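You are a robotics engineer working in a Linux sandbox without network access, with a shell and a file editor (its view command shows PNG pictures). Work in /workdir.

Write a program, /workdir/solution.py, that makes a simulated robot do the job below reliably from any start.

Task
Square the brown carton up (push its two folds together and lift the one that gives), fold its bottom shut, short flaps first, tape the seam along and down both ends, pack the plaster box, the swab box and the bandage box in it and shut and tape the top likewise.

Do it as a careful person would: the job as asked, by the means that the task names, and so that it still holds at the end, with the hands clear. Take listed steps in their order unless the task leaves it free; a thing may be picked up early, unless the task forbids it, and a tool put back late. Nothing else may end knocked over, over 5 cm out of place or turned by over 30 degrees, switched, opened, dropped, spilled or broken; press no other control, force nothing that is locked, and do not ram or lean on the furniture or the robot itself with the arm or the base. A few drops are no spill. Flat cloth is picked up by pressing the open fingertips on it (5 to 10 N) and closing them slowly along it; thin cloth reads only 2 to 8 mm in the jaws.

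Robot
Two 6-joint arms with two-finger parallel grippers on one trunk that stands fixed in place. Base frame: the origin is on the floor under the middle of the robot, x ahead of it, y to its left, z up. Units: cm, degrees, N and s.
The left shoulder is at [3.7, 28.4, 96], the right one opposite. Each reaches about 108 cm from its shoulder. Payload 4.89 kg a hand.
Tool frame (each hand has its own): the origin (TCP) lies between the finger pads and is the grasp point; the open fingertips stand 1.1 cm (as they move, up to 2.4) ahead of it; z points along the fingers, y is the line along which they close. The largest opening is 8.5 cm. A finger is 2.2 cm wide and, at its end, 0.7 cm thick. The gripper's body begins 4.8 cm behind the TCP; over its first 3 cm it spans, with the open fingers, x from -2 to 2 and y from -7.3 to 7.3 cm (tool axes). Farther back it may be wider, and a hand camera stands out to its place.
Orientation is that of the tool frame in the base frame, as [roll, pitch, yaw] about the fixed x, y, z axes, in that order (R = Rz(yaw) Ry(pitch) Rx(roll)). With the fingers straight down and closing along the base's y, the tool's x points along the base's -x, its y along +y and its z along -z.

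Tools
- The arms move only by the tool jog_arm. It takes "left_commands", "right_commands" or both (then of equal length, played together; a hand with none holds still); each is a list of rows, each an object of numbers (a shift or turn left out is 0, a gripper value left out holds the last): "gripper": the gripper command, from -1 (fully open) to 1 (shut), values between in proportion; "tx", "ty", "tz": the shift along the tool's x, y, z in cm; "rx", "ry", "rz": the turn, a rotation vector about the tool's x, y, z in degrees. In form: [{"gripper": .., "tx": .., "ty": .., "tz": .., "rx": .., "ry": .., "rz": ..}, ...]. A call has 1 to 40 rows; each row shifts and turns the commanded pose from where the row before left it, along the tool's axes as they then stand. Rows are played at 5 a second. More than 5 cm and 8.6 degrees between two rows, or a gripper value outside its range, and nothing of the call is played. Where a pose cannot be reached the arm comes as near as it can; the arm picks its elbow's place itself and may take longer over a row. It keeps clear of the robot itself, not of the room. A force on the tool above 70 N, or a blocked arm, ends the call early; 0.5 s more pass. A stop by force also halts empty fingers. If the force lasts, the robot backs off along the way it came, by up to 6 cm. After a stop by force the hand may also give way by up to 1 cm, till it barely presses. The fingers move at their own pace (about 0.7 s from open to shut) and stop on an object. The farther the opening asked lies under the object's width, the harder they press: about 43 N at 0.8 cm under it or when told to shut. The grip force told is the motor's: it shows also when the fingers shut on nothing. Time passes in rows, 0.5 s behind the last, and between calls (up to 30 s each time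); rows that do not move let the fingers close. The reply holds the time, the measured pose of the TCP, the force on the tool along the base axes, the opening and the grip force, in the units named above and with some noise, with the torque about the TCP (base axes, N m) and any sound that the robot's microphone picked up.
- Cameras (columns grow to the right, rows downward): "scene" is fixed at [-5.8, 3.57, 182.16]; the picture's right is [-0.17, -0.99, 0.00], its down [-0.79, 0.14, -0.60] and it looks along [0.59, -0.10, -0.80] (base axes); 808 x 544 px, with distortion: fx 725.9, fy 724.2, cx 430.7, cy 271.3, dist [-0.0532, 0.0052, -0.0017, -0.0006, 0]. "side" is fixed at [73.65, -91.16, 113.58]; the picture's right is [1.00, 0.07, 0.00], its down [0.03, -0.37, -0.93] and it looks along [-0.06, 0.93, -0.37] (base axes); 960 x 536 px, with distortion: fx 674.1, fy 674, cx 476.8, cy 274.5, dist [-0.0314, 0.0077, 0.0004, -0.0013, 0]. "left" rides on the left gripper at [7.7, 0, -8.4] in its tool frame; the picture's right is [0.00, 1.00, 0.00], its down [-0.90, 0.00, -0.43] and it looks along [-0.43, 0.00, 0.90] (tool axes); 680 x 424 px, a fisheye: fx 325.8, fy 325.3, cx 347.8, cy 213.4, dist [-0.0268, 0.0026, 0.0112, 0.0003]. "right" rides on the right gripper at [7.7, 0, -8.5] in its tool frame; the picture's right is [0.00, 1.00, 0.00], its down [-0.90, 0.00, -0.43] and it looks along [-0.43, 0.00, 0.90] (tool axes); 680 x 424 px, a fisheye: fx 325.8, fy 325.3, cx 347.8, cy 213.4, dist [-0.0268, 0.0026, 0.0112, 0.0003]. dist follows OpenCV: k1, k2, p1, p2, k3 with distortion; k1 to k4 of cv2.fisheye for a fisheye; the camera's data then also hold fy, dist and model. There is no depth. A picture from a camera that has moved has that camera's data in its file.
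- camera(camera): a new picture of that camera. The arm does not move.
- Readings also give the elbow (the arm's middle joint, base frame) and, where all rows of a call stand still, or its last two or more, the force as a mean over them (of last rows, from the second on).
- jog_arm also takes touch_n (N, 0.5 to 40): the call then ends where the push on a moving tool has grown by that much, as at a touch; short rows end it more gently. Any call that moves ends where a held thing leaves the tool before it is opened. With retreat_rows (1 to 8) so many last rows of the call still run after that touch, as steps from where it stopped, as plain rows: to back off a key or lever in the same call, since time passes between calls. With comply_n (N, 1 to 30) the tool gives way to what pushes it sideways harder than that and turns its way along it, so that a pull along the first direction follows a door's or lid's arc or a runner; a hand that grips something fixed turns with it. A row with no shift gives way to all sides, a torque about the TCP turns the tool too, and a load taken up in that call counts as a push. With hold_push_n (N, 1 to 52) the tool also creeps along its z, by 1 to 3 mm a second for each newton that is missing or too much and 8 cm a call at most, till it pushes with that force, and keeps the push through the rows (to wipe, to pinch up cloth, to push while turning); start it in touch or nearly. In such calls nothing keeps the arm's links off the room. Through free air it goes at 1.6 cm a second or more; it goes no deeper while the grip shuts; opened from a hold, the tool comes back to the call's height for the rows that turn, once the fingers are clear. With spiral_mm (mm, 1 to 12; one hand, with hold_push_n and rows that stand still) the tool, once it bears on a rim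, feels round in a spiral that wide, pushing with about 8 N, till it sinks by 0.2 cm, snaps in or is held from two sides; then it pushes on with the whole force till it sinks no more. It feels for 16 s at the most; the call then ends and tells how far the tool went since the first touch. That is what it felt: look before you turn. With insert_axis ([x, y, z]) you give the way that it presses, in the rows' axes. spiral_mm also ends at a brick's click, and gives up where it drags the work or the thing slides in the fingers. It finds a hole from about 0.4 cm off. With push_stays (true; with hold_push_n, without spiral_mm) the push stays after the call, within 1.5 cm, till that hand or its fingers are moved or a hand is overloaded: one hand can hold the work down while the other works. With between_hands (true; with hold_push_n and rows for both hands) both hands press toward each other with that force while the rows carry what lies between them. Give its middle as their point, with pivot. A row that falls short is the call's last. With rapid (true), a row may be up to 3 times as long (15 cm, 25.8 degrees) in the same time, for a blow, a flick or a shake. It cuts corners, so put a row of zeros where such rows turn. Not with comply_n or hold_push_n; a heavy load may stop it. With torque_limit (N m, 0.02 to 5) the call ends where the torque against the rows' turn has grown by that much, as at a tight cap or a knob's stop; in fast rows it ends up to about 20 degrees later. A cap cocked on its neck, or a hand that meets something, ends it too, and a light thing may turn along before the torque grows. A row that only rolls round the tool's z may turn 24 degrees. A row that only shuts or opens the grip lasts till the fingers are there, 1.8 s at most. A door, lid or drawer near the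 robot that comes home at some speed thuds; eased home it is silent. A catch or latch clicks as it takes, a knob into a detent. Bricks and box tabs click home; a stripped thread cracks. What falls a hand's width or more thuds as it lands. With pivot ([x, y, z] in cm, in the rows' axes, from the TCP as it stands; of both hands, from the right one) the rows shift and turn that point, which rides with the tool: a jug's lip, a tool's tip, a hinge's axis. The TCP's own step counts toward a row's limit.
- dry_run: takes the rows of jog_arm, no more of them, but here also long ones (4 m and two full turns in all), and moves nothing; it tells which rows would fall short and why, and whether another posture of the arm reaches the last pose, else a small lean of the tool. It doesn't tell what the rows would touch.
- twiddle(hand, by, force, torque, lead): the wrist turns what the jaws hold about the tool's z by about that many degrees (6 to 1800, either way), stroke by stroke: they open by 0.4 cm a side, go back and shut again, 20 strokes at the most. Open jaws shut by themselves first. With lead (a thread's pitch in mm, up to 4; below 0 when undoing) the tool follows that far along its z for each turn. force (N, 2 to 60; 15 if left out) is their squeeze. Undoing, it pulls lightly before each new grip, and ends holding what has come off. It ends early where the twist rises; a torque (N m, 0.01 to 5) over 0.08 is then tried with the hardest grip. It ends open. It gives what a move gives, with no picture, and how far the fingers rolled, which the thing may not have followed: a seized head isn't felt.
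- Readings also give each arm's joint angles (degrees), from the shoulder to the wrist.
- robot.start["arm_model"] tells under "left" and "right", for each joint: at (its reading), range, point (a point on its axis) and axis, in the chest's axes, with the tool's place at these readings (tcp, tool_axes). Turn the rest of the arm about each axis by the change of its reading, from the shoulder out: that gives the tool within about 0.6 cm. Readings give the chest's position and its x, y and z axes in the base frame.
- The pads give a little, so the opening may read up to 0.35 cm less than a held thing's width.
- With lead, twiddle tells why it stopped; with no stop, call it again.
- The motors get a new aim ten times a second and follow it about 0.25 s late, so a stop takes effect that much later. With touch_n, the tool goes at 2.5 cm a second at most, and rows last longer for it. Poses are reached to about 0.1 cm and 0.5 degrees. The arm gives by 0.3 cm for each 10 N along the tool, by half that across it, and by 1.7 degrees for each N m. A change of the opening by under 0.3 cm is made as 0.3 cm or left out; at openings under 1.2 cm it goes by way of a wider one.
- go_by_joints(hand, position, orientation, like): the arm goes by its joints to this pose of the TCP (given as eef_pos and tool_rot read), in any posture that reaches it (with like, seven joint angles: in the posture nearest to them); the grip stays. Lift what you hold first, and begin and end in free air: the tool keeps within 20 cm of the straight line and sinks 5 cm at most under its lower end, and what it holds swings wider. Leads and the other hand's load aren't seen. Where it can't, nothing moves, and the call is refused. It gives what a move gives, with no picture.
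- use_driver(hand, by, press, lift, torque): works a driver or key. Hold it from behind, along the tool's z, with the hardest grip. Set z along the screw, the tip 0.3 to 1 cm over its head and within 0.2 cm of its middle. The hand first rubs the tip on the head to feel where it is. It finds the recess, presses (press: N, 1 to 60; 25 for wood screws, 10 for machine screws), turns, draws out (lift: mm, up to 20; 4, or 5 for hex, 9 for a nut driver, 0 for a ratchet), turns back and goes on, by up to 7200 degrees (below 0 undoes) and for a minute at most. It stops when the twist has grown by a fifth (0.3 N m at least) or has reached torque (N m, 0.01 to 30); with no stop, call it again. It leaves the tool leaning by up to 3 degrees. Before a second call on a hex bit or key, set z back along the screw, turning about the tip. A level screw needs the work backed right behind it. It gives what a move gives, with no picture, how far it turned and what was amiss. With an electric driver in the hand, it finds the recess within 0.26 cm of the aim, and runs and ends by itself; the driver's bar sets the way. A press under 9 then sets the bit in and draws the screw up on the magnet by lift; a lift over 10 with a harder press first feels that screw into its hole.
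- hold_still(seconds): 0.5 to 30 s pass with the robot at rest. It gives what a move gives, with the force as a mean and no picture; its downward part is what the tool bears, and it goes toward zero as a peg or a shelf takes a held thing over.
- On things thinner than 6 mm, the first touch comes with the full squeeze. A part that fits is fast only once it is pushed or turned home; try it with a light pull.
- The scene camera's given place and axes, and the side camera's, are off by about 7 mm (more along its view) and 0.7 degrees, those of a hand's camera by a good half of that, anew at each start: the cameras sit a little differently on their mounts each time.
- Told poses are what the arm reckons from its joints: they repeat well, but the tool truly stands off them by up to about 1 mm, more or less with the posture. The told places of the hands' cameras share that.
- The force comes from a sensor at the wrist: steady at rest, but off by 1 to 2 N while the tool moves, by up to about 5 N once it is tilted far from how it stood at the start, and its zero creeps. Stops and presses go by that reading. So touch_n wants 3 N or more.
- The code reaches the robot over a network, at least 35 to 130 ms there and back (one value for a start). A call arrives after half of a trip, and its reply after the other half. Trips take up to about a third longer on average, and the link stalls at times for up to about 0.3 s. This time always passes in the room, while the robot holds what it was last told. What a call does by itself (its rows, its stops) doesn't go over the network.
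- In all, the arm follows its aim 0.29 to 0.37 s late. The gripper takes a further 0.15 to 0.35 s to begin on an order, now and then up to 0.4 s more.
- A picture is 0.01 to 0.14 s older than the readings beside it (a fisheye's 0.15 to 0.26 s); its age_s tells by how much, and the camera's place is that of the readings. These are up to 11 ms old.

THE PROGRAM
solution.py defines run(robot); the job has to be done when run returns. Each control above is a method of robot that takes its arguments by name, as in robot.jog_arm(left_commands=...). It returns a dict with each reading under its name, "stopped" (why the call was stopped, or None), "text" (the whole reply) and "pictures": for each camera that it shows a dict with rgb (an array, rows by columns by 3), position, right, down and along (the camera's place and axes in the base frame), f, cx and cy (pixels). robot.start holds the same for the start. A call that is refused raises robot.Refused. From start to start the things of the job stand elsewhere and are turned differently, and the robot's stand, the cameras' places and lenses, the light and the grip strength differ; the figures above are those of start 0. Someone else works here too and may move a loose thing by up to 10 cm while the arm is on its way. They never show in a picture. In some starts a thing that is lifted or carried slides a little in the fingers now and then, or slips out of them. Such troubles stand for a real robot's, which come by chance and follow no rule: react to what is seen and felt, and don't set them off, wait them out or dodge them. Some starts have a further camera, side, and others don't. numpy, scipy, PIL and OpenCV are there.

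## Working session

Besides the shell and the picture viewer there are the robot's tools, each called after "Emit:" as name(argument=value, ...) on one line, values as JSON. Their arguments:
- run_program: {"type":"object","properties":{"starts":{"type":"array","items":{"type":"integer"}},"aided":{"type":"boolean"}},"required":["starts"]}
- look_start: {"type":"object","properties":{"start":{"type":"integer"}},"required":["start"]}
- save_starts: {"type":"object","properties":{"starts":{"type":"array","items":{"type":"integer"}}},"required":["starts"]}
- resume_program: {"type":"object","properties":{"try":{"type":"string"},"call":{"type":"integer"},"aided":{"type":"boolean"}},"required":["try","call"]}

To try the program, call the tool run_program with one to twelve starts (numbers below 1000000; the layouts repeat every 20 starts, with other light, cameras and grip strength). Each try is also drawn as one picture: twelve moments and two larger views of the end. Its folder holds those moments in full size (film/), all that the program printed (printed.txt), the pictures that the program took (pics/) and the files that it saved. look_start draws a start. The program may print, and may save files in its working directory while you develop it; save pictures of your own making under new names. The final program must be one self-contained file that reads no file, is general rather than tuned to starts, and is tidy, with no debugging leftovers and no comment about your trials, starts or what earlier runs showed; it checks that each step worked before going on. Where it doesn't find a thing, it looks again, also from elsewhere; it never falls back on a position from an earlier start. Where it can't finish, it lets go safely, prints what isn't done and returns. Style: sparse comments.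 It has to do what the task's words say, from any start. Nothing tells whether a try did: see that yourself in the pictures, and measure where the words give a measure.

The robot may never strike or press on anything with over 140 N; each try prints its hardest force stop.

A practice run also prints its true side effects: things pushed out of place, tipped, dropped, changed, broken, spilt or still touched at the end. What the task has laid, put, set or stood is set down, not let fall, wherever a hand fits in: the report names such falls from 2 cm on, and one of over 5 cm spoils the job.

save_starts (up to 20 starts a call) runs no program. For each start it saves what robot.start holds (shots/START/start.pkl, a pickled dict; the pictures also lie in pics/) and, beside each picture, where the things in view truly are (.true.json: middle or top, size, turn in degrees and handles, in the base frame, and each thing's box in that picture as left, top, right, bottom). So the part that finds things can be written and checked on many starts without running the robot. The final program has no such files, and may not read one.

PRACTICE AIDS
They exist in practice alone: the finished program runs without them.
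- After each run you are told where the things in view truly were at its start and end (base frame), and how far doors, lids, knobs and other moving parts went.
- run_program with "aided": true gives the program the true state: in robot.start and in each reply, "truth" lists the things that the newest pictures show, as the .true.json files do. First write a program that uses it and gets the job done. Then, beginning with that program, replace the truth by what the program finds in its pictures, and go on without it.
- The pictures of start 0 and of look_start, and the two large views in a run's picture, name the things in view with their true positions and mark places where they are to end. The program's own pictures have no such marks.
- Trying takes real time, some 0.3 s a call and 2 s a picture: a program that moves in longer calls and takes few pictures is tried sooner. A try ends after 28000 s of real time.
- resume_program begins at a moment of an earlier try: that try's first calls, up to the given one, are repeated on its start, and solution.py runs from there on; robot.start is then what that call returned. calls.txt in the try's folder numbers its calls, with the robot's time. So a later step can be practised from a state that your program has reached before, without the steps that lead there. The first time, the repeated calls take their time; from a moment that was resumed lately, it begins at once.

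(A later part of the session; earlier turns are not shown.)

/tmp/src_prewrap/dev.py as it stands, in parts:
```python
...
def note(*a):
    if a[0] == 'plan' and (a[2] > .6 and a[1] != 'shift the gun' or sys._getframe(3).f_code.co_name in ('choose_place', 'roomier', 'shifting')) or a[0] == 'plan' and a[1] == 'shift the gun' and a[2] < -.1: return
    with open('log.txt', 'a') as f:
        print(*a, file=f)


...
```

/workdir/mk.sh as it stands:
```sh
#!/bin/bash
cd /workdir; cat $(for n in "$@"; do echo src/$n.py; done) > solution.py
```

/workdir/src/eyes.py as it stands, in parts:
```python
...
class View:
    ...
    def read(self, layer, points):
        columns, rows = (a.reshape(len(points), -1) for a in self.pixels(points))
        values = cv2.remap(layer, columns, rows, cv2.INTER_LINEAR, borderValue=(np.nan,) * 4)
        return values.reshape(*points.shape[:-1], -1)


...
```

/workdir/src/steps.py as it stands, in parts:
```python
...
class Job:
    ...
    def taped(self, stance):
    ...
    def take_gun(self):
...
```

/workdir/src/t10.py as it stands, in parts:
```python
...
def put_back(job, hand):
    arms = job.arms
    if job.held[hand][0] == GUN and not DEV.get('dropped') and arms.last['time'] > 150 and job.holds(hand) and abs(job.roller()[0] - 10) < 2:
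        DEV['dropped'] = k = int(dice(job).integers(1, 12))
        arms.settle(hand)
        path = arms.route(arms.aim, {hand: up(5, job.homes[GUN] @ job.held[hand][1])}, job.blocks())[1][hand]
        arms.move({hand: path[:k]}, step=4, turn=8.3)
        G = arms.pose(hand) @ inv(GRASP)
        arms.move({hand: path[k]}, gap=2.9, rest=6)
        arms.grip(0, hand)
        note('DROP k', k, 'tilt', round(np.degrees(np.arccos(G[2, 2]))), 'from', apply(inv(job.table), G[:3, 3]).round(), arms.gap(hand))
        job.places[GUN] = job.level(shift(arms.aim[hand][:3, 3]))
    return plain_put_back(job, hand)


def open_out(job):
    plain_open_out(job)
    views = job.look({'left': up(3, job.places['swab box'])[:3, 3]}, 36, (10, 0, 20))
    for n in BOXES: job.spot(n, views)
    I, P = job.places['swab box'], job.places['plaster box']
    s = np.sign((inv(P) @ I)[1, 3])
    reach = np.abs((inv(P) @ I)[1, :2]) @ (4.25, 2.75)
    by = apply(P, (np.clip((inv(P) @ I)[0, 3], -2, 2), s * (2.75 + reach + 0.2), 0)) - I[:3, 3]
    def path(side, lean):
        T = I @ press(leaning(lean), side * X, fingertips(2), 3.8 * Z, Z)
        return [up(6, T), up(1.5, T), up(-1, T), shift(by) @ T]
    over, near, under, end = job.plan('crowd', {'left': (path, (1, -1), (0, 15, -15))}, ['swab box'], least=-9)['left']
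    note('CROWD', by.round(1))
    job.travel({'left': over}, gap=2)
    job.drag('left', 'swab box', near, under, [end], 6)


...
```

```bash
cd /workdir; python3 - <<'E'
s=open('src/t10.py').read()
s=s.replace("gap=2.9","gap=3.4").replace("integers(1, 12)","integers(2, 10)")
s=s[:s.index("def open_out")]+'''def taped(job, stance):
    job.take_gun()
    note('GOT IT', job.put_back('right'), job.arms.last['time'])
    raise SystemExit


Job.put_back, Job.taped = put_back, taped
first_run = run


def run(robot):
    with suppress(SystemExit):
        first_run(robot)
'''
open('src/t11.py','w').write(s)
E
./mk.sh core eyes steps dev t1 t11
```

```text
(no output)
```

Emit:
run_program(starts=[186,189,180,192,195,197], aided=true)

```text
start 186: the program ran to its end; ended at 538 s after 194 calls; force stops 0; side effects: none; picture: runs/063_start186/film.png
truly, at the start (base frame, cm): brown carton middle [71.4, -2.4, 72.2], turned -50.0 degrees; plaster box middle [41.8, 16.6, 73.6], turned -44.0 degrees; brown carton inside top [68.2, -5.1, 79.8], turned -50.0 degrees; swab box middle [49.7, 25.5, 73.9], turned -54.0 degrees; bandage box middle [64.3, 27.5, 73.8], turned -132.0 degrees; brown carton back bottom flap middle [74.4, -19.5, 73.1], turned to 0.0 degrees (shut 90.0, open 0.0); brown carton right bottom flap middle [76.9, -21.9, 72.4], turned to -0.0 degrees (shut 90.0, open 0.0); brown carton front bottom flap middle [64.8, -8.0, 72.2], turned to 0.0 degrees (shut 90.0, open 0.0); brown carton back wall middle [81.0, -14.0, 73.1], turned to 178.0 degrees (shut 90.0, open 0.0); brown carton left bottom flap middle [62.8, -5.0, 72.8], turned to 0.0 degrees (shut 90.0, open 0.0); brown carton right wall middle [83.3, -16.7, 72.4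], turned to 2.0 degrees (shut 90.0, open 0.0); brown carton left wall middle [69.2, 0.3, 72.8], turned to 2.0 degrees (shut 90.0, open 0.0); brown carton back top flap middle [87.6, -8.4, 73.1], turned to 0.0 degrees (shut 90.0, open 0.0); brown carton right top flap middle [89.6, -11.4, 72.4], turned to -0.0 degrees (shut 90.0, open 0.0); brown carton front top flap middle [78.1, 3.1, 72.2], turned to 0.0 degrees (shut 90.0, open 0.0); brown carton left top flap middle [75.5, 5.5, 72.8], turned to 0.0 degrees (shut 90.0, open 0.0)
truly, at the end (base frame, cm): brown carton middle [60.4, -9.4, 84.4], turned -41.0 degrees; plaster box middle [41.8, 16.6, 73.6], turned -44.0 degrees; brown carton inside top [65.5, -3.6, 88.6], turned -41.0 degrees; swab box middle [49.7, 25.5, 73.9], turned -54.0 degrees; bandage box middle [64.3, 27.5, 73.8], turned -132.0 degrees; brown carton back bottom flap middle [68.3, -0.9, 89.2], turned to 90.3 degrees (shut 90.0, open 0.0); brown carton left bottom flap middle [60.0, 1.0, 88.8], turned to 90.0 degrees (shut 90.0, open 0.0); red tape gun middle [105.3, -19.0, 74.9], turned 41.0 degrees; brown carton front bottom flap middle [62.9, -6.5, 89.2], turned to 89.5 degrees (shut 90.0, open 0.0); brown carton back wall middle [70.9, 1.9, 84.4], turned to 91.7 degrees (shut 90.0, open 0.0); brown carton left wall middle [57.2, 3.6, 84.4], turned to 88.3 degrees (shut 90.0, open 0.0); brown carton right bottom flap middle [71.3, -8.5, 88.8], turned to 90.0 degrees (shut 90.0, open 0.0); brown carton right wall middle [74.1, -11.1, 84.4], turned to 88.3 degrees (shut 90.0, open 0.0); brown carton back top flap middle [70.8, 1.8, 75.8], turned to 2.0 degrees (shut 90.0, open 0.0); brown carton left top flap middle [57.2, 3.6, 76.2], turned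 to -0.0 degrees (shut 90.0, open 0.0); brown carton front top flap middle [60.5, -9.3, 75.8], turned to 0.5 degrees (shut 90.0, open 0.0)
truly, parts that move: brown carton back bottom flap turns from 90 (shut) to 0 (open) degrees: 0 at the start, -1.5 to 90.3 on the way, 90.3 at the end; brown carton right bottom flap turns from 90 (shut) to 0 (open) degrees: -0 at the start, -0 to 97.6 on the way, 90 at the end; brown carton front bottom flap turns from 90 (shut) to 0 (open) degrees: 0 at the start, -1.4 to 90.8 on the way, 89.5 at the end; brown carton back wall turns from 90 (shut) to 0 (open) degrees: 178 at the start, 45.7 to 178 on the way, 91.7 at the end; brown carton left bottom flap turns from 90 (shut) to 0 (open) degrees: 0 at the start, 0 to 99.5 on the way, 90 at the end; brown carton right wall turns from 90 (shut) to 0 (open) degrees: 2 at the start, 2 to 134.3 on the way, 88.3 at the end; brown carton left wall turns from 90 (shut) to 0 (open) degrees: 2 at the start, 2 to 134.3 on the way, 88.3 at the end; brown carton back top flap turns from 90 (shut) to 0 (open) degrees: 0 at the start, 0 to 3.2 on the way, 2 at the end

start 189: the program ran to its end; ended at 821 s after 259 calls; force stops 0; side effects: none; picture: runs/063_start189/film.png
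truly, at the start (base frame, cm): brown carton middle [75.0, -13.7, 72.2], turned -35.0 degrees; plaster box middle [48.2, 4.7, 73.6], turned -97.0 degrees; brown carton inside top [72.6, -17.2, 79.8], turned -35.0 degrees; swab box middle [58.9, 9.9, 73.9], turned -44.0 degrees; bandage box middle [69.1, 14.5, 73.8], turned -7.0 degrees; brown carton left bottom flap middle [67.4, -18.4, 72.8], turned to 0.0 degrees (shut 90.0, open 0.0); brown carton front bottom flap middle [70.0, -20.8, 72.2], turned to 0.0 degrees (shut 90.0, open 0.0); brown carton left wall middle [72.1, -11.7, 72.8], turned to 2.0 degrees (shut 90.0, open 0.0); brown carton left top flap middle [76.9, -5.0, 72.8], turned to 0.0 degrees (shut 90.0, open 0.0); brown carton back bottom flap middle [82.3, -29.4, 73.1], turned to 0.0 degrees (shut 90.0, open 0.0)
truly, at the end (base frame, cm): brown carton middle [64.8, -20.3, 84.4], turned -51.0 degrees; plaster box middle [48.2, 4.7, 73.6], turned -97.0 degrees; brown carton inside top [70.7, -15.4, 88.6], turned -51.0 degrees; swab box middle [58.9, 9.9, 73.9], turned -44.0 degrees; bandage box middle [66.4, 15.2, 73.8], turned 7.0 degrees; red tape gun middle [97.4, -36.7, 74.9], turned 161.0 degrees; brown carton right wall middle [77.9, -24.2, 84.4], turned to 89.0 degrees (shut 90.0, open 0.0); brown carton back bottom flap middle [73.8, -13.2, 89.2], turned to 90.2 degrees (shut 90.0, open 0.0); brown carton left bottom flap middle [66.1, -9.9, 88.8], turned to 89.9 degrees (shut 90.0, open 0.0); brown carton right bottom flap middle [75.5, -21.2, 88.8], turned to 89.9 degrees (shut 90.0, open 0.0); brown carton front bottom flap middle [67.7, -17.9, 89.2], turned to 89.6 degrees (shut 90.0, open 0.0); brown carton right top flap middle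 [77.9, -24.2, 76.2], turned to -0.0 degrees (shut 90.0, open 0.0); brown carton back wall middle [76.8, -10.7, 84.4], turned to 91.0 degrees (shut 90.0, open 0.0); brown carton left wall middle [63.7, -6.9, 84.4], turned to 89.0 degrees (shut 90.0, open 0.0); carton leaflet middle [86.7, 2.1, 85.3], turned -69.0 degrees; brown carton back top flap middle [76.7, -10.8, 75.8], turned to 1.3 degrees (shut 90.0, open 0.0)
truly, parts that move: brown carton left bottom flap turns from 90 (shut) to 0 (open) degrees: 0 at the start, 0 to 100.4 on the way, 89.9 at the end; brown carton front bottom flap turns from 90 (shut) to 0 (open) degrees: 0 at the start, -1.4 to 90.7 on the way, 89.6 at the end; brown carton left wall turns from 90 (shut) to 0 (open) degrees: 2 at the start, 2 to 134.2 on the way, 89 at the end; brown carton left top flap turns from 90 (shut) to 0 (open) degrees: 0 at the start, 0 to 0 on the way, 0 at the end; brown carton back bottom flap turns from 90 (shut) to 0 (open) degrees: 0 at the start, -1.5 to 90.3 on the way, 90.2 at the end; brown carton right bottom flap turns from 90 (shut) to 0 (open) degrees: -0 at the start, -0 to 97.8 on the way, 89.9 at the end; brown carton right wall turns from 90 (shut) to 0 (open) degrees: 2 at the start, 2 to 134.2 on the way, 89 at the end; brown carton back wall turns from 90 (shut) to 0 (open) degrees: 178 at the start, 45.8 to 178 on the way, 91 at the end
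Stopped: cannot take the tape gun. Not done: shut and tape its bottom, turn it over, pack the plaster box, pack the swab box, pack the bandage box, shut and tape its top.
820.7 capped

start 180: the program ran to its end; ended at 289 s after 104 calls; force stops 0; side effects: none; picture: runs/063_start180/film.png
truly, at the start (base frame, cm): brown carton middle [72.1, -14.2, 72.2], turned -45.0 degrees; plaster box middle [44.4, -0.7, 73.6], turned 177.0 degrees; brown carton inside top [69.1, -17.1, 79.8], turned -45.0 degrees; swab box middle [53.0, 6.9, 73.9], turned -32.0 degrees; bandage box middle [67.6, 12.2, 73.8], turned -40.0 degrees; brown carton front bottom flap middle [66.0, -20.3, 72.2], turned to 0.0 degrees (shut 90.0, open 0.0); brown carton left bottom flap middle [63.8, -17.5, 72.8], turned to 0.0 degrees (shut 90.0, open 0.0); brown carton back bottom flap middle [76.6, -30.9, 73.1], turned to 0.0 degrees (shut 90.0, open 0.0); brown carton right bottom flap middle [79.3, -33.1, 72.4], turned to -0.0 degrees (shut 90.0, open 0.0); brown carton left wall middle [69.6, -11.7, 72.8], turned to 2.0 degrees (shut 90.0, open 0.0); brown carton back wall middle [82.7, -24.8, 73.1], turned to 178.0 degrees (shut 90.0, open 0.0); brown carton left top flap middle [75.4, -5.9, 72.8], turned to 0.0 degrees (shut 90.0, open 0.0); brown carton right wall middle [85.2, -27.3, 72.4], turned to 2.0 degrees (shut 90.0, open 0.0); brown carton front top flap middle [78.2, -8.1, 72.2], turned to 0.0 degrees (shut 90.0, open 0.0)
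truly, at the end (base frame, cm): brown carton middle [60.7, -22.2, 84.4], turned -44.0 degrees; plaster box middle [44.4, -0.7, 73.6], turned 177.0 degrees; brown carton inside top [66.1, -16.7, 88.6], turned -44.0 degrees; swab box middle [53.0, 6.9, 73.9], turned -32.0 degrees; bandage box middle [67.6, 12.2, 73.8], turned -40.0 degrees; brown carton back bottom flap middle [68.9, -14.0, 89.2], turned to 90.3 degrees (shut 90.0, open 0.0); brown carton left bottom flap middle [60.8, -11.7, 88.8], turned to 90.0 degrees (shut 90.0, open 0.0); red tape gun middle [103.4, -39.8, 74.9], turned 44.0 degrees; brown carton back wall middle [71.6, -11.3, 84.4], turned to 90.9 degrees (shut 90.0, open 0.0); brown carton front bottom flap middle [63.4, -19.4, 89.2], turned to 90.2 degrees (shut 90.0, open 0.0); brown carton left wall middle [58.1, -9.0, 84.4], turned to 89.1 degrees (shut 90.0, open 0.0); brown carton right bottom flap middle [71.5, -21.8, 88.8], turned to 90.0 degrees (shut 90.0, open 0.0); brown carton right wall middle [74.2, -24.5, 84.4], turned to 89.1 degrees (shut 90.0, open 0.0); brown carton back top flap middle [71.5, -11.4, 75.8], turned to 1.7 degrees (shut 90.0, open 0.0); brown carton left top flap middle [58.1, -9.0, 76.2], turned to -0.0 degrees (shut 90.0, open 0.0); brown carton front top flap middle [60.8, -22.2, 75.8], turned to 0.3 degrees (shut 90.0, open 0.0)
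truly, parts that move: brown carton front bottom flap turns from 90 (shut) to 0 (open) degrees: 0 at the start, -1.5 to 90.6 on the way, 90.2 at the end; brown carton left bottom flap turns from 90 (shut) to 0 (open) degrees: 0 at the start, 0 to 101.2 on the way, 90 at the end; brown carton back bottom flap turns from 90 (shut) to 0 (open) degrees: 0 at the start, -2.7 to 90.3 on the way, 90.3 at the end; brown carton right bottom flap turns from 90 (shut) to 0 (open) degrees: -0 at the start, -0 to 93.4 on the way, 90 at the end; brown carton left wall turns from 90 (shut) to 0 (open) degrees: 2 at the start, 2 to 134.4 on the way, 89.1 at the end; brown carton back wall turns from 90 (shut) to 0 (open) degrees: 178 at the start, 45.6 to 178 on the way, 90.9 at the end; brown carton left top flap turns from 90 (shut) to 0 (open) degrees: 0 at the start, 0 to 0 on the way, -0 at the end; brown carton right wall turns from 90 (shut) to 0 (open) degrees: 2 at the start, 2 to 134.4 on the way, 89.1 at the end

start 192: the program ran to its end; ended at 364 s after 122 calls; force stops 0; side effects: none; picture: runs/063_start192/film.png
truly, at the start (base frame, cm): brown carton middle [73.0, -10.3, 72.2], turned -40.0 degrees; plaster box middle [48.7, 4.9, 73.6], turned 133.0 degrees; brown carton inside top [70.3, -13.6, 79.8], turned -40.0 degrees; swab box middle [52.8, 15.5, 73.9], turned 160.0 degrees; bandage box middle [61.1, 23.9, 73.8], turned -98.0 degrees; brown carton left bottom flap middle [65.1, -14.4, 72.8], turned to 0.0 degrees (shut 90.0, open 0.0); brown carton front bottom flap middle [67.5, -17.0, 72.2], turned to 0.0 degrees (shut 90.0, open 0.0); brown carton left wall middle [70.4, -8.1, 72.8], turned to 2.0 degrees (shut 90.0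, open 0.0); brown carton back bottom flap middle [79.0, -26.6, 73.1], turned to 0.0 degrees (shut 90.0, open 0.0); brown carton left top flap middle [75.7, -1.8, 72.8], turned to 0.0 degrees (shut 90.0, open 0.0); brown carton front top flap middle [78.6, -3.7, 72.2], turned to 0.0 degrees (shut 90.0, open 0.0); brown carton right bottom flap middle [81.9, -28.6, 72.4], turned to -0.0 degrees (shut 90.0, open 0.0); brown carton back wall middle [84.5, -20.0, 73.1], turned to 178.0 degrees (shut 90.0, open 0.0); round buzzer middle [55.6, 27.1, 52.5], turned -45.0 degrees
truly, at the end (base frame, cm): brown carton middle [63.0, -17.1, 84.4], turned -45.0 degrees; plaster box middle [48.7, 4.9, 73.6], turned 133.0 degrees; brown carton inside top [68.5, -11.7, 88.6], turned -45.0 degrees; swab box middle [52.8, 15.5, 73.9], turned 160.0 degrees; bandage box middle [61.1, 23.9, 73.8], turned -98.0 degrees; brown carton back bottom flap middle [71.4, -9.1, 89.2], turned to 90.3 degrees (shut 90.0, open 0.0); brown carton left bottom flap middle [63.3, -6.5, 88.8], turned to 90.0 degrees (shut 90.0, open 0.0); red tape gun middle [110.4, -30.4, 74.9], turned 29.0 degrees; brown carton back wall middle [74.1, -6.4, 84.4], turned to 90.8 degrees (shut 90.0, open 0.0); brown carton front bottom flap middle [65.7, -14.4, 89.2], turned to 90.2 degrees (shut 90.0, open 0.0); brown carton left wall middle [60.7, -3.8, 84.4], turned to 89.2 degrees (shut 90.0, open 0.0); brown carton right bottom flap middle [73.8, -16.9, 88.8], turned to 90.0 degrees (shut 90.0, open 0.0); brown carton right wall middle [76.4, -19.7, 84.4], turned to 89.2 degrees (shut 90.0, open 0.0); brown carton back top flap middle [74.0, -6.5, 75.8], turned to 1.7 degrees (shut 90.0, open 0.0); brown carton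 left top flap middle [60.7, -3.8, 76.2], turned to -0.0 degrees (shut 90.0, open 0.0); brown carton front top flap middle [63.0, -17.1, 75.8], turned to 0.0 degrees (shut 90.0, open 0.0)
truly, parts that move: brown carton left bottom flap turns from 90 (shut) to 0 (open) degrees: 0 at the start, 0 to 100.1 on the way, 90 at the end; brown carton front bottom flap turns from 90 (shut) to 0 (open) degrees: 0 at the start, -1.5 to 90.5 on the way, 90.2 at the end; brown carton left wall turns from 90 (shut) to 0 (open) degrees: 2 at the start, 2 to 134.4 on the way, 89.2 at the end; brown carton back bottom flap turns from 90 (shut) to 0 (open) degrees: 0 at the start, -5.3 to 90.3 on the way, 90.3 at the end; brown carton left top flap turns from 90 (shut) to 0 (open) degrees: 0 at the start, 0 to 0 on the way, -0 at the end; brown carton front top flap turns from 90 (shut) to 0 (open) degrees: 0 at the start, 0 to 2.1 on the way, 0 at the end; brown carton right bottom flap turns from 90 (shut) to 0 (open) degrees: -0 at the start, -0 to 92.7 on the way, 90 at the end; brown carton back wall turns from 90 (shut) to 0 (open) degrees: 178 at the start, 45.6 to 178 on the way, 90.8 at the end

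start 195: the program ran to its end; ended at 437 s after 154 calls; force stops 0; side effects: none; picture: runs/063_start195/film.png
truly, at the start (base frame, cm): brown carton middle [77.5, -16.9, 72.2], turned -53.0 degrees; plaster box middle [51.9, 0.7, 73.6], turned 175.0 degrees; brown carton inside top [74.2, -19.5, 79.8], turned -53.0 degrees; swab box middle [56.8, 11.8, 73.9], turned -46.0 degrees; bandage box middle [69.6, 14.1, 73.8], turned 120.0 degrees; brown carton back bottom flap middle [79.7, -34.1, 73.1], turned to 0.0 degrees (shut 90.0, open 0.0); brown carton front bottom flap middle [70.6, -22.2, 72.2], turned to 0.0 degrees (shut 90.0, open 0.0); brown carton left bottom flap middle [68.8, -19.1, 72.8], turned to 0.0 degrees (shut 90.0, open 0.0); brown carton right bottom flap middle [82.1, -36.7, 72.4], turned to -0.0 degrees (shut 90.0, open 0.0); brown carton back wall middle [86.6, -28.9, 73.1], turned to 178.0 degrees (shut 90.0, open 0.0); brown carton left wall middle [75.4, -14.1, 72.8], turned to 2.0 degrees (shut 90.0, open 0.0); brown carton right wall middle [88.7, -31.7, 72.4], turned to 2.0 degrees (shut 90.0, open 0.0); brown carton back top flap middle [93.4, -23.7, 73.1], turned to 0.0 degrees (shut 90.0, open 0.0); brown carton left top flap middle [82.0, -9.2, 72.8], turned to 0.0 degrees (shut 90.0, open 0.0); brown carton front top flap middle [84.4, -11.7, 72.2], turned to 0.0 degrees (shut 90.0, open 0.0); brown carton right top flap middle [95.3, -26.7, 72.4], turned to -0.0 degrees (shut 90.0, open 0.0)
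truly, at the end (base frame, cm): brown carton middle [65.8, -20.7, 84.4], turned -47.0 degrees; plaster box middle [51.9, 0.7, 73.6], turned 175.0 degrees; brown carton inside top [71.4, -15.5, 88.6], turned -47.0 degrees; swab box middle [56.8, 11.8, 73.9], turned -46.0 degrees; bandage box middle [69.6, 14.1, 73.8], turned 120.0 degrees; brown carton front bottom flap middle [68.0, -18.7, 91.6], turned to 52.0 degrees (shut 90.0, open 0.0); brown carton back bottom flap middle [74.9, -12.4, 91.6], turned to 52.2 degrees (shut 90.0, open 0.0); brown carton left bottom flap middle [66.4, -10.2, 89.0], turned to 87.6 degrees (shut 90.0, open 0.0); brown carton right bottom flap middle [76.5, -20.9, 89.0], turned to 87.6 degrees (shut 90.0, open 0.0); brown carton left wall middle [63.8, -7.4, 84.4], turned to 89.2 degrees (shut 90.0, open 0.0); brown carton back wall middle [77.1, -10.3, 84.4], turned to 90.8 degrees (shut 90.0, open 0.0); red tape gun middle [99.9, -35.8, 74.9], turned 137.0 degrees; brown carton right wall middle [79.1, -23.7, 84.4], turned to 89.2 degrees (shut 90.0, open 0.0); brown carton left top flap middle [63.8, -7.4, 76.2], turned to -0.0 degrees (shut 90.0, open 0.0); brown carton front top flap middle [65.8, -20.7, 75.8], turned to 0.0 degrees (shut 90.0, open 0.0); brown carton back top flap middle [77.1, -10.4, 75.8], turned to 1.3 degrees (shut 90.0, open 0.0)
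truly, parts that move: brown carton back bottom flap turns from 90 (shut) to 0 (open) degrees: 0 at the start, 0 to 90.3 on the way, 52.2 at the end; brown carton front bottom flap turns from 90 (shut) to 0 (open) degrees: 0 at the start, 0 to 90.8 on the way, 52 at the end; brown carton left bottom flap turns from 90 (shut) to 0 (open) degrees: 0 at the start, 0 to 99.8 on the way, 87.6 at the end; brown carton right bottom flap turns from 90 (shut) to 0 (open) degrees: -0 at the start, -0 to 98.3 on the way, 87.6 at the end; brown carton back wall turns from 90 (shut) to 0 (open) degrees: 178 at the start, 45.5 to 178 on the way, 90.8 at the end; brown carton left wall turns from 90 (shut) to 0 (open) degrees: 2 at the start, 2 to 134.5 on the way, 89.2 at the end; brown carton right wall turns from 90 (shut) to 0 (open) degrees: 2 at the start, 2 to 134.5 on the way, 89.2 at the end; brown carton back top flap turns from 90 (shut) to 0 (open) degrees: 0 at the start, -1.1 to 2.2 on the way, 1.3 at the end
Stopped: cannot take the tape gun. Not done: shut and tape its bottom, turn it over, pack the plaster box, pack the swab box, pack the bandage box, shut and tape its top.
437.3 capped

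start 197: the program ran to its end; ended at 368 s after 122 calls; force stops 0; side effects: none; picture: runs/063_start197/film.png
truly, at the start (base frame, cm): brown carton middle [65.9, -0.8, 72.2], turned -29.0 degrees; plaster box middle [47.0, 14.1, 73.6], turned 133.0 degrees; brown carton inside top [63.9, -4.5, 79.8], turned -29.0 degrees; swab box middle [56.0, 19.3, 73.9], turned -48.0 degrees; bandage box middle [57.7, 33.7, 73.8], turned 83.0 degrees; brown carton back bottom flap middle [74.8, -15.7, 73.1], turned to 0.0 degrees (shut 90.0, open 0.0); brown carton right bottom flap middle [78.0, -17.1, 72.4], turned to -0.0 degrees (shut 90.0, open 0.0); brown carton front bottom flap middle [61.7, -8.4, 72.2], turned to 0.0 degrees (shut 90.0, open 0.0); brown carton left bottom flap middle [58.8, -6.3, 72.8], turned to 0.0 degrees (shut 90.0, open 0.0); brown carton back wall middle [79.0, -8.2, 73.1], turned to 178.0 degrees (shut 90.0, open 0.0); brown carton right wall middle [82.1, -10.0, 72.4], turned to 2.0 degrees (shut 90.0, open 0.0); brown carton left wall middle [62.9, 0.9, 72.8], turned to 2.0 degrees (shut 90.0, open 0.0); brown carton left top flap middle [66.9, 8.1, 72.8], turned to 0.0 degrees (shut 90.0, open 0.0); brown carton front top flap middle [70.2, 6.7, 72.2], turned to 0.0 degrees (shut 90.0, open 0.0); brown carton back top flap middle [83.2, -0.7, 73.1], turned to 0.0 degrees (shut 90.0, open 0.0); brown carton right top flap middle [86.1, -2.8, 72.4], turned to -0.0 degrees (shut 90.0, open 0.0)
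truly, at the end (base frame, cm): brown carton middle [63.5, -7.5, 84.4], turned -35.0 degrees; plaster box middle [47.0, 14.1, 73.6], turned 133.0 degrees; brown carton inside top [68.0, -1.2, 88.6], turned -35.0 degrees; swab box middle [56.0, 19.3, 73.9], turned -48.0 degrees; bandage box middle [57.7, 33.7, 73.8], turned 83.0 degrees; brown carton back bottom flap middle [70.2, 1.9, 89.2], turned to 90.3 degrees (shut 90.0, open 0.0); brown carton left bottom flap middle [62.0, 3.1, 88.8], turned to 90.0 degrees (shut 90.0, open 0.0); red tape gun middle [105.6, -15.5, 74.9], turned 31.0 degrees; brown carton back wall middle [72.4, 5.1, 84.4], turned to 90.1 degrees (shut 90.0, open 0.0); brown carton front bottom flap middle [65.8, -4.4, 89.2], turned to 90.0 degrees (shut 90.0, open 0.0); brown carton left wall middle [58.9, 5.3, 84.4], turned to 89.9 degrees (shut 90.0, open 0.0); brown carton right bottom flap middle [74.0, -5.5, 88.8], turned to 90.0 degrees (shut 90.0, open 0.0); brown carton back top flap middle [72.4, 5.0, 75.8], turned to 1.8 degrees (shut 90.0, open 0.0); brown carton left top flap middle [58.9, 5.2, 76.2], turned to 1.1 degrees (shut 90.0, open 0.0); brown carton right wall middle [77.1, -7.7, 84.4], turned to 89.9 degrees (shut 90.0, open 0.0); brown carton front top flap middle [63.5, -7.5, 75.8], turned to 0.2 degrees (shut 90.0, open 0.0)
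truly, parts that move: brown carton back bottom flap turns from 90 (shut) to 0 (open) degrees: 0 at the start, -5.1 to 90.3 on the way, 90.3 at the end; brown carton right bottom flap turns from 90 (shut) to 0 (open) degrees: -0 at the start, -0 to 97.8 on the way, 90 at the end; brown carton front bottom flap turns from 90 (shut) to 0 (open) degrees: 0 at the start, -1.5 to 90.8 on the way, 90 at the end; brown carton left bottom flap turns from 90 (shut) to 0 (open) degrees: 0 at the start, 0 to 100.1 on the way, 90 at the end; brown carton back wall turns from 90 (shut) to 0 (open) degrees: 178 at the start, 45.4 to 178 on the way, 90.1 at the end; brown carton right wall turns from 90 (shut) to 0 (open) degrees: 2 at the start, 2 to 134.6 on the way, 89.9 at the end; brown carton left wall turns from 90 (shut) to 0 (open) degrees: 2 at the start, 2 to 134.6 on the way, 89.9 at the end; brown carton left top flap turns from 90 (shut) to 0 (open) degrees: 0 at the start, 0 to 1.3 on the way, 1.1 at the end
```

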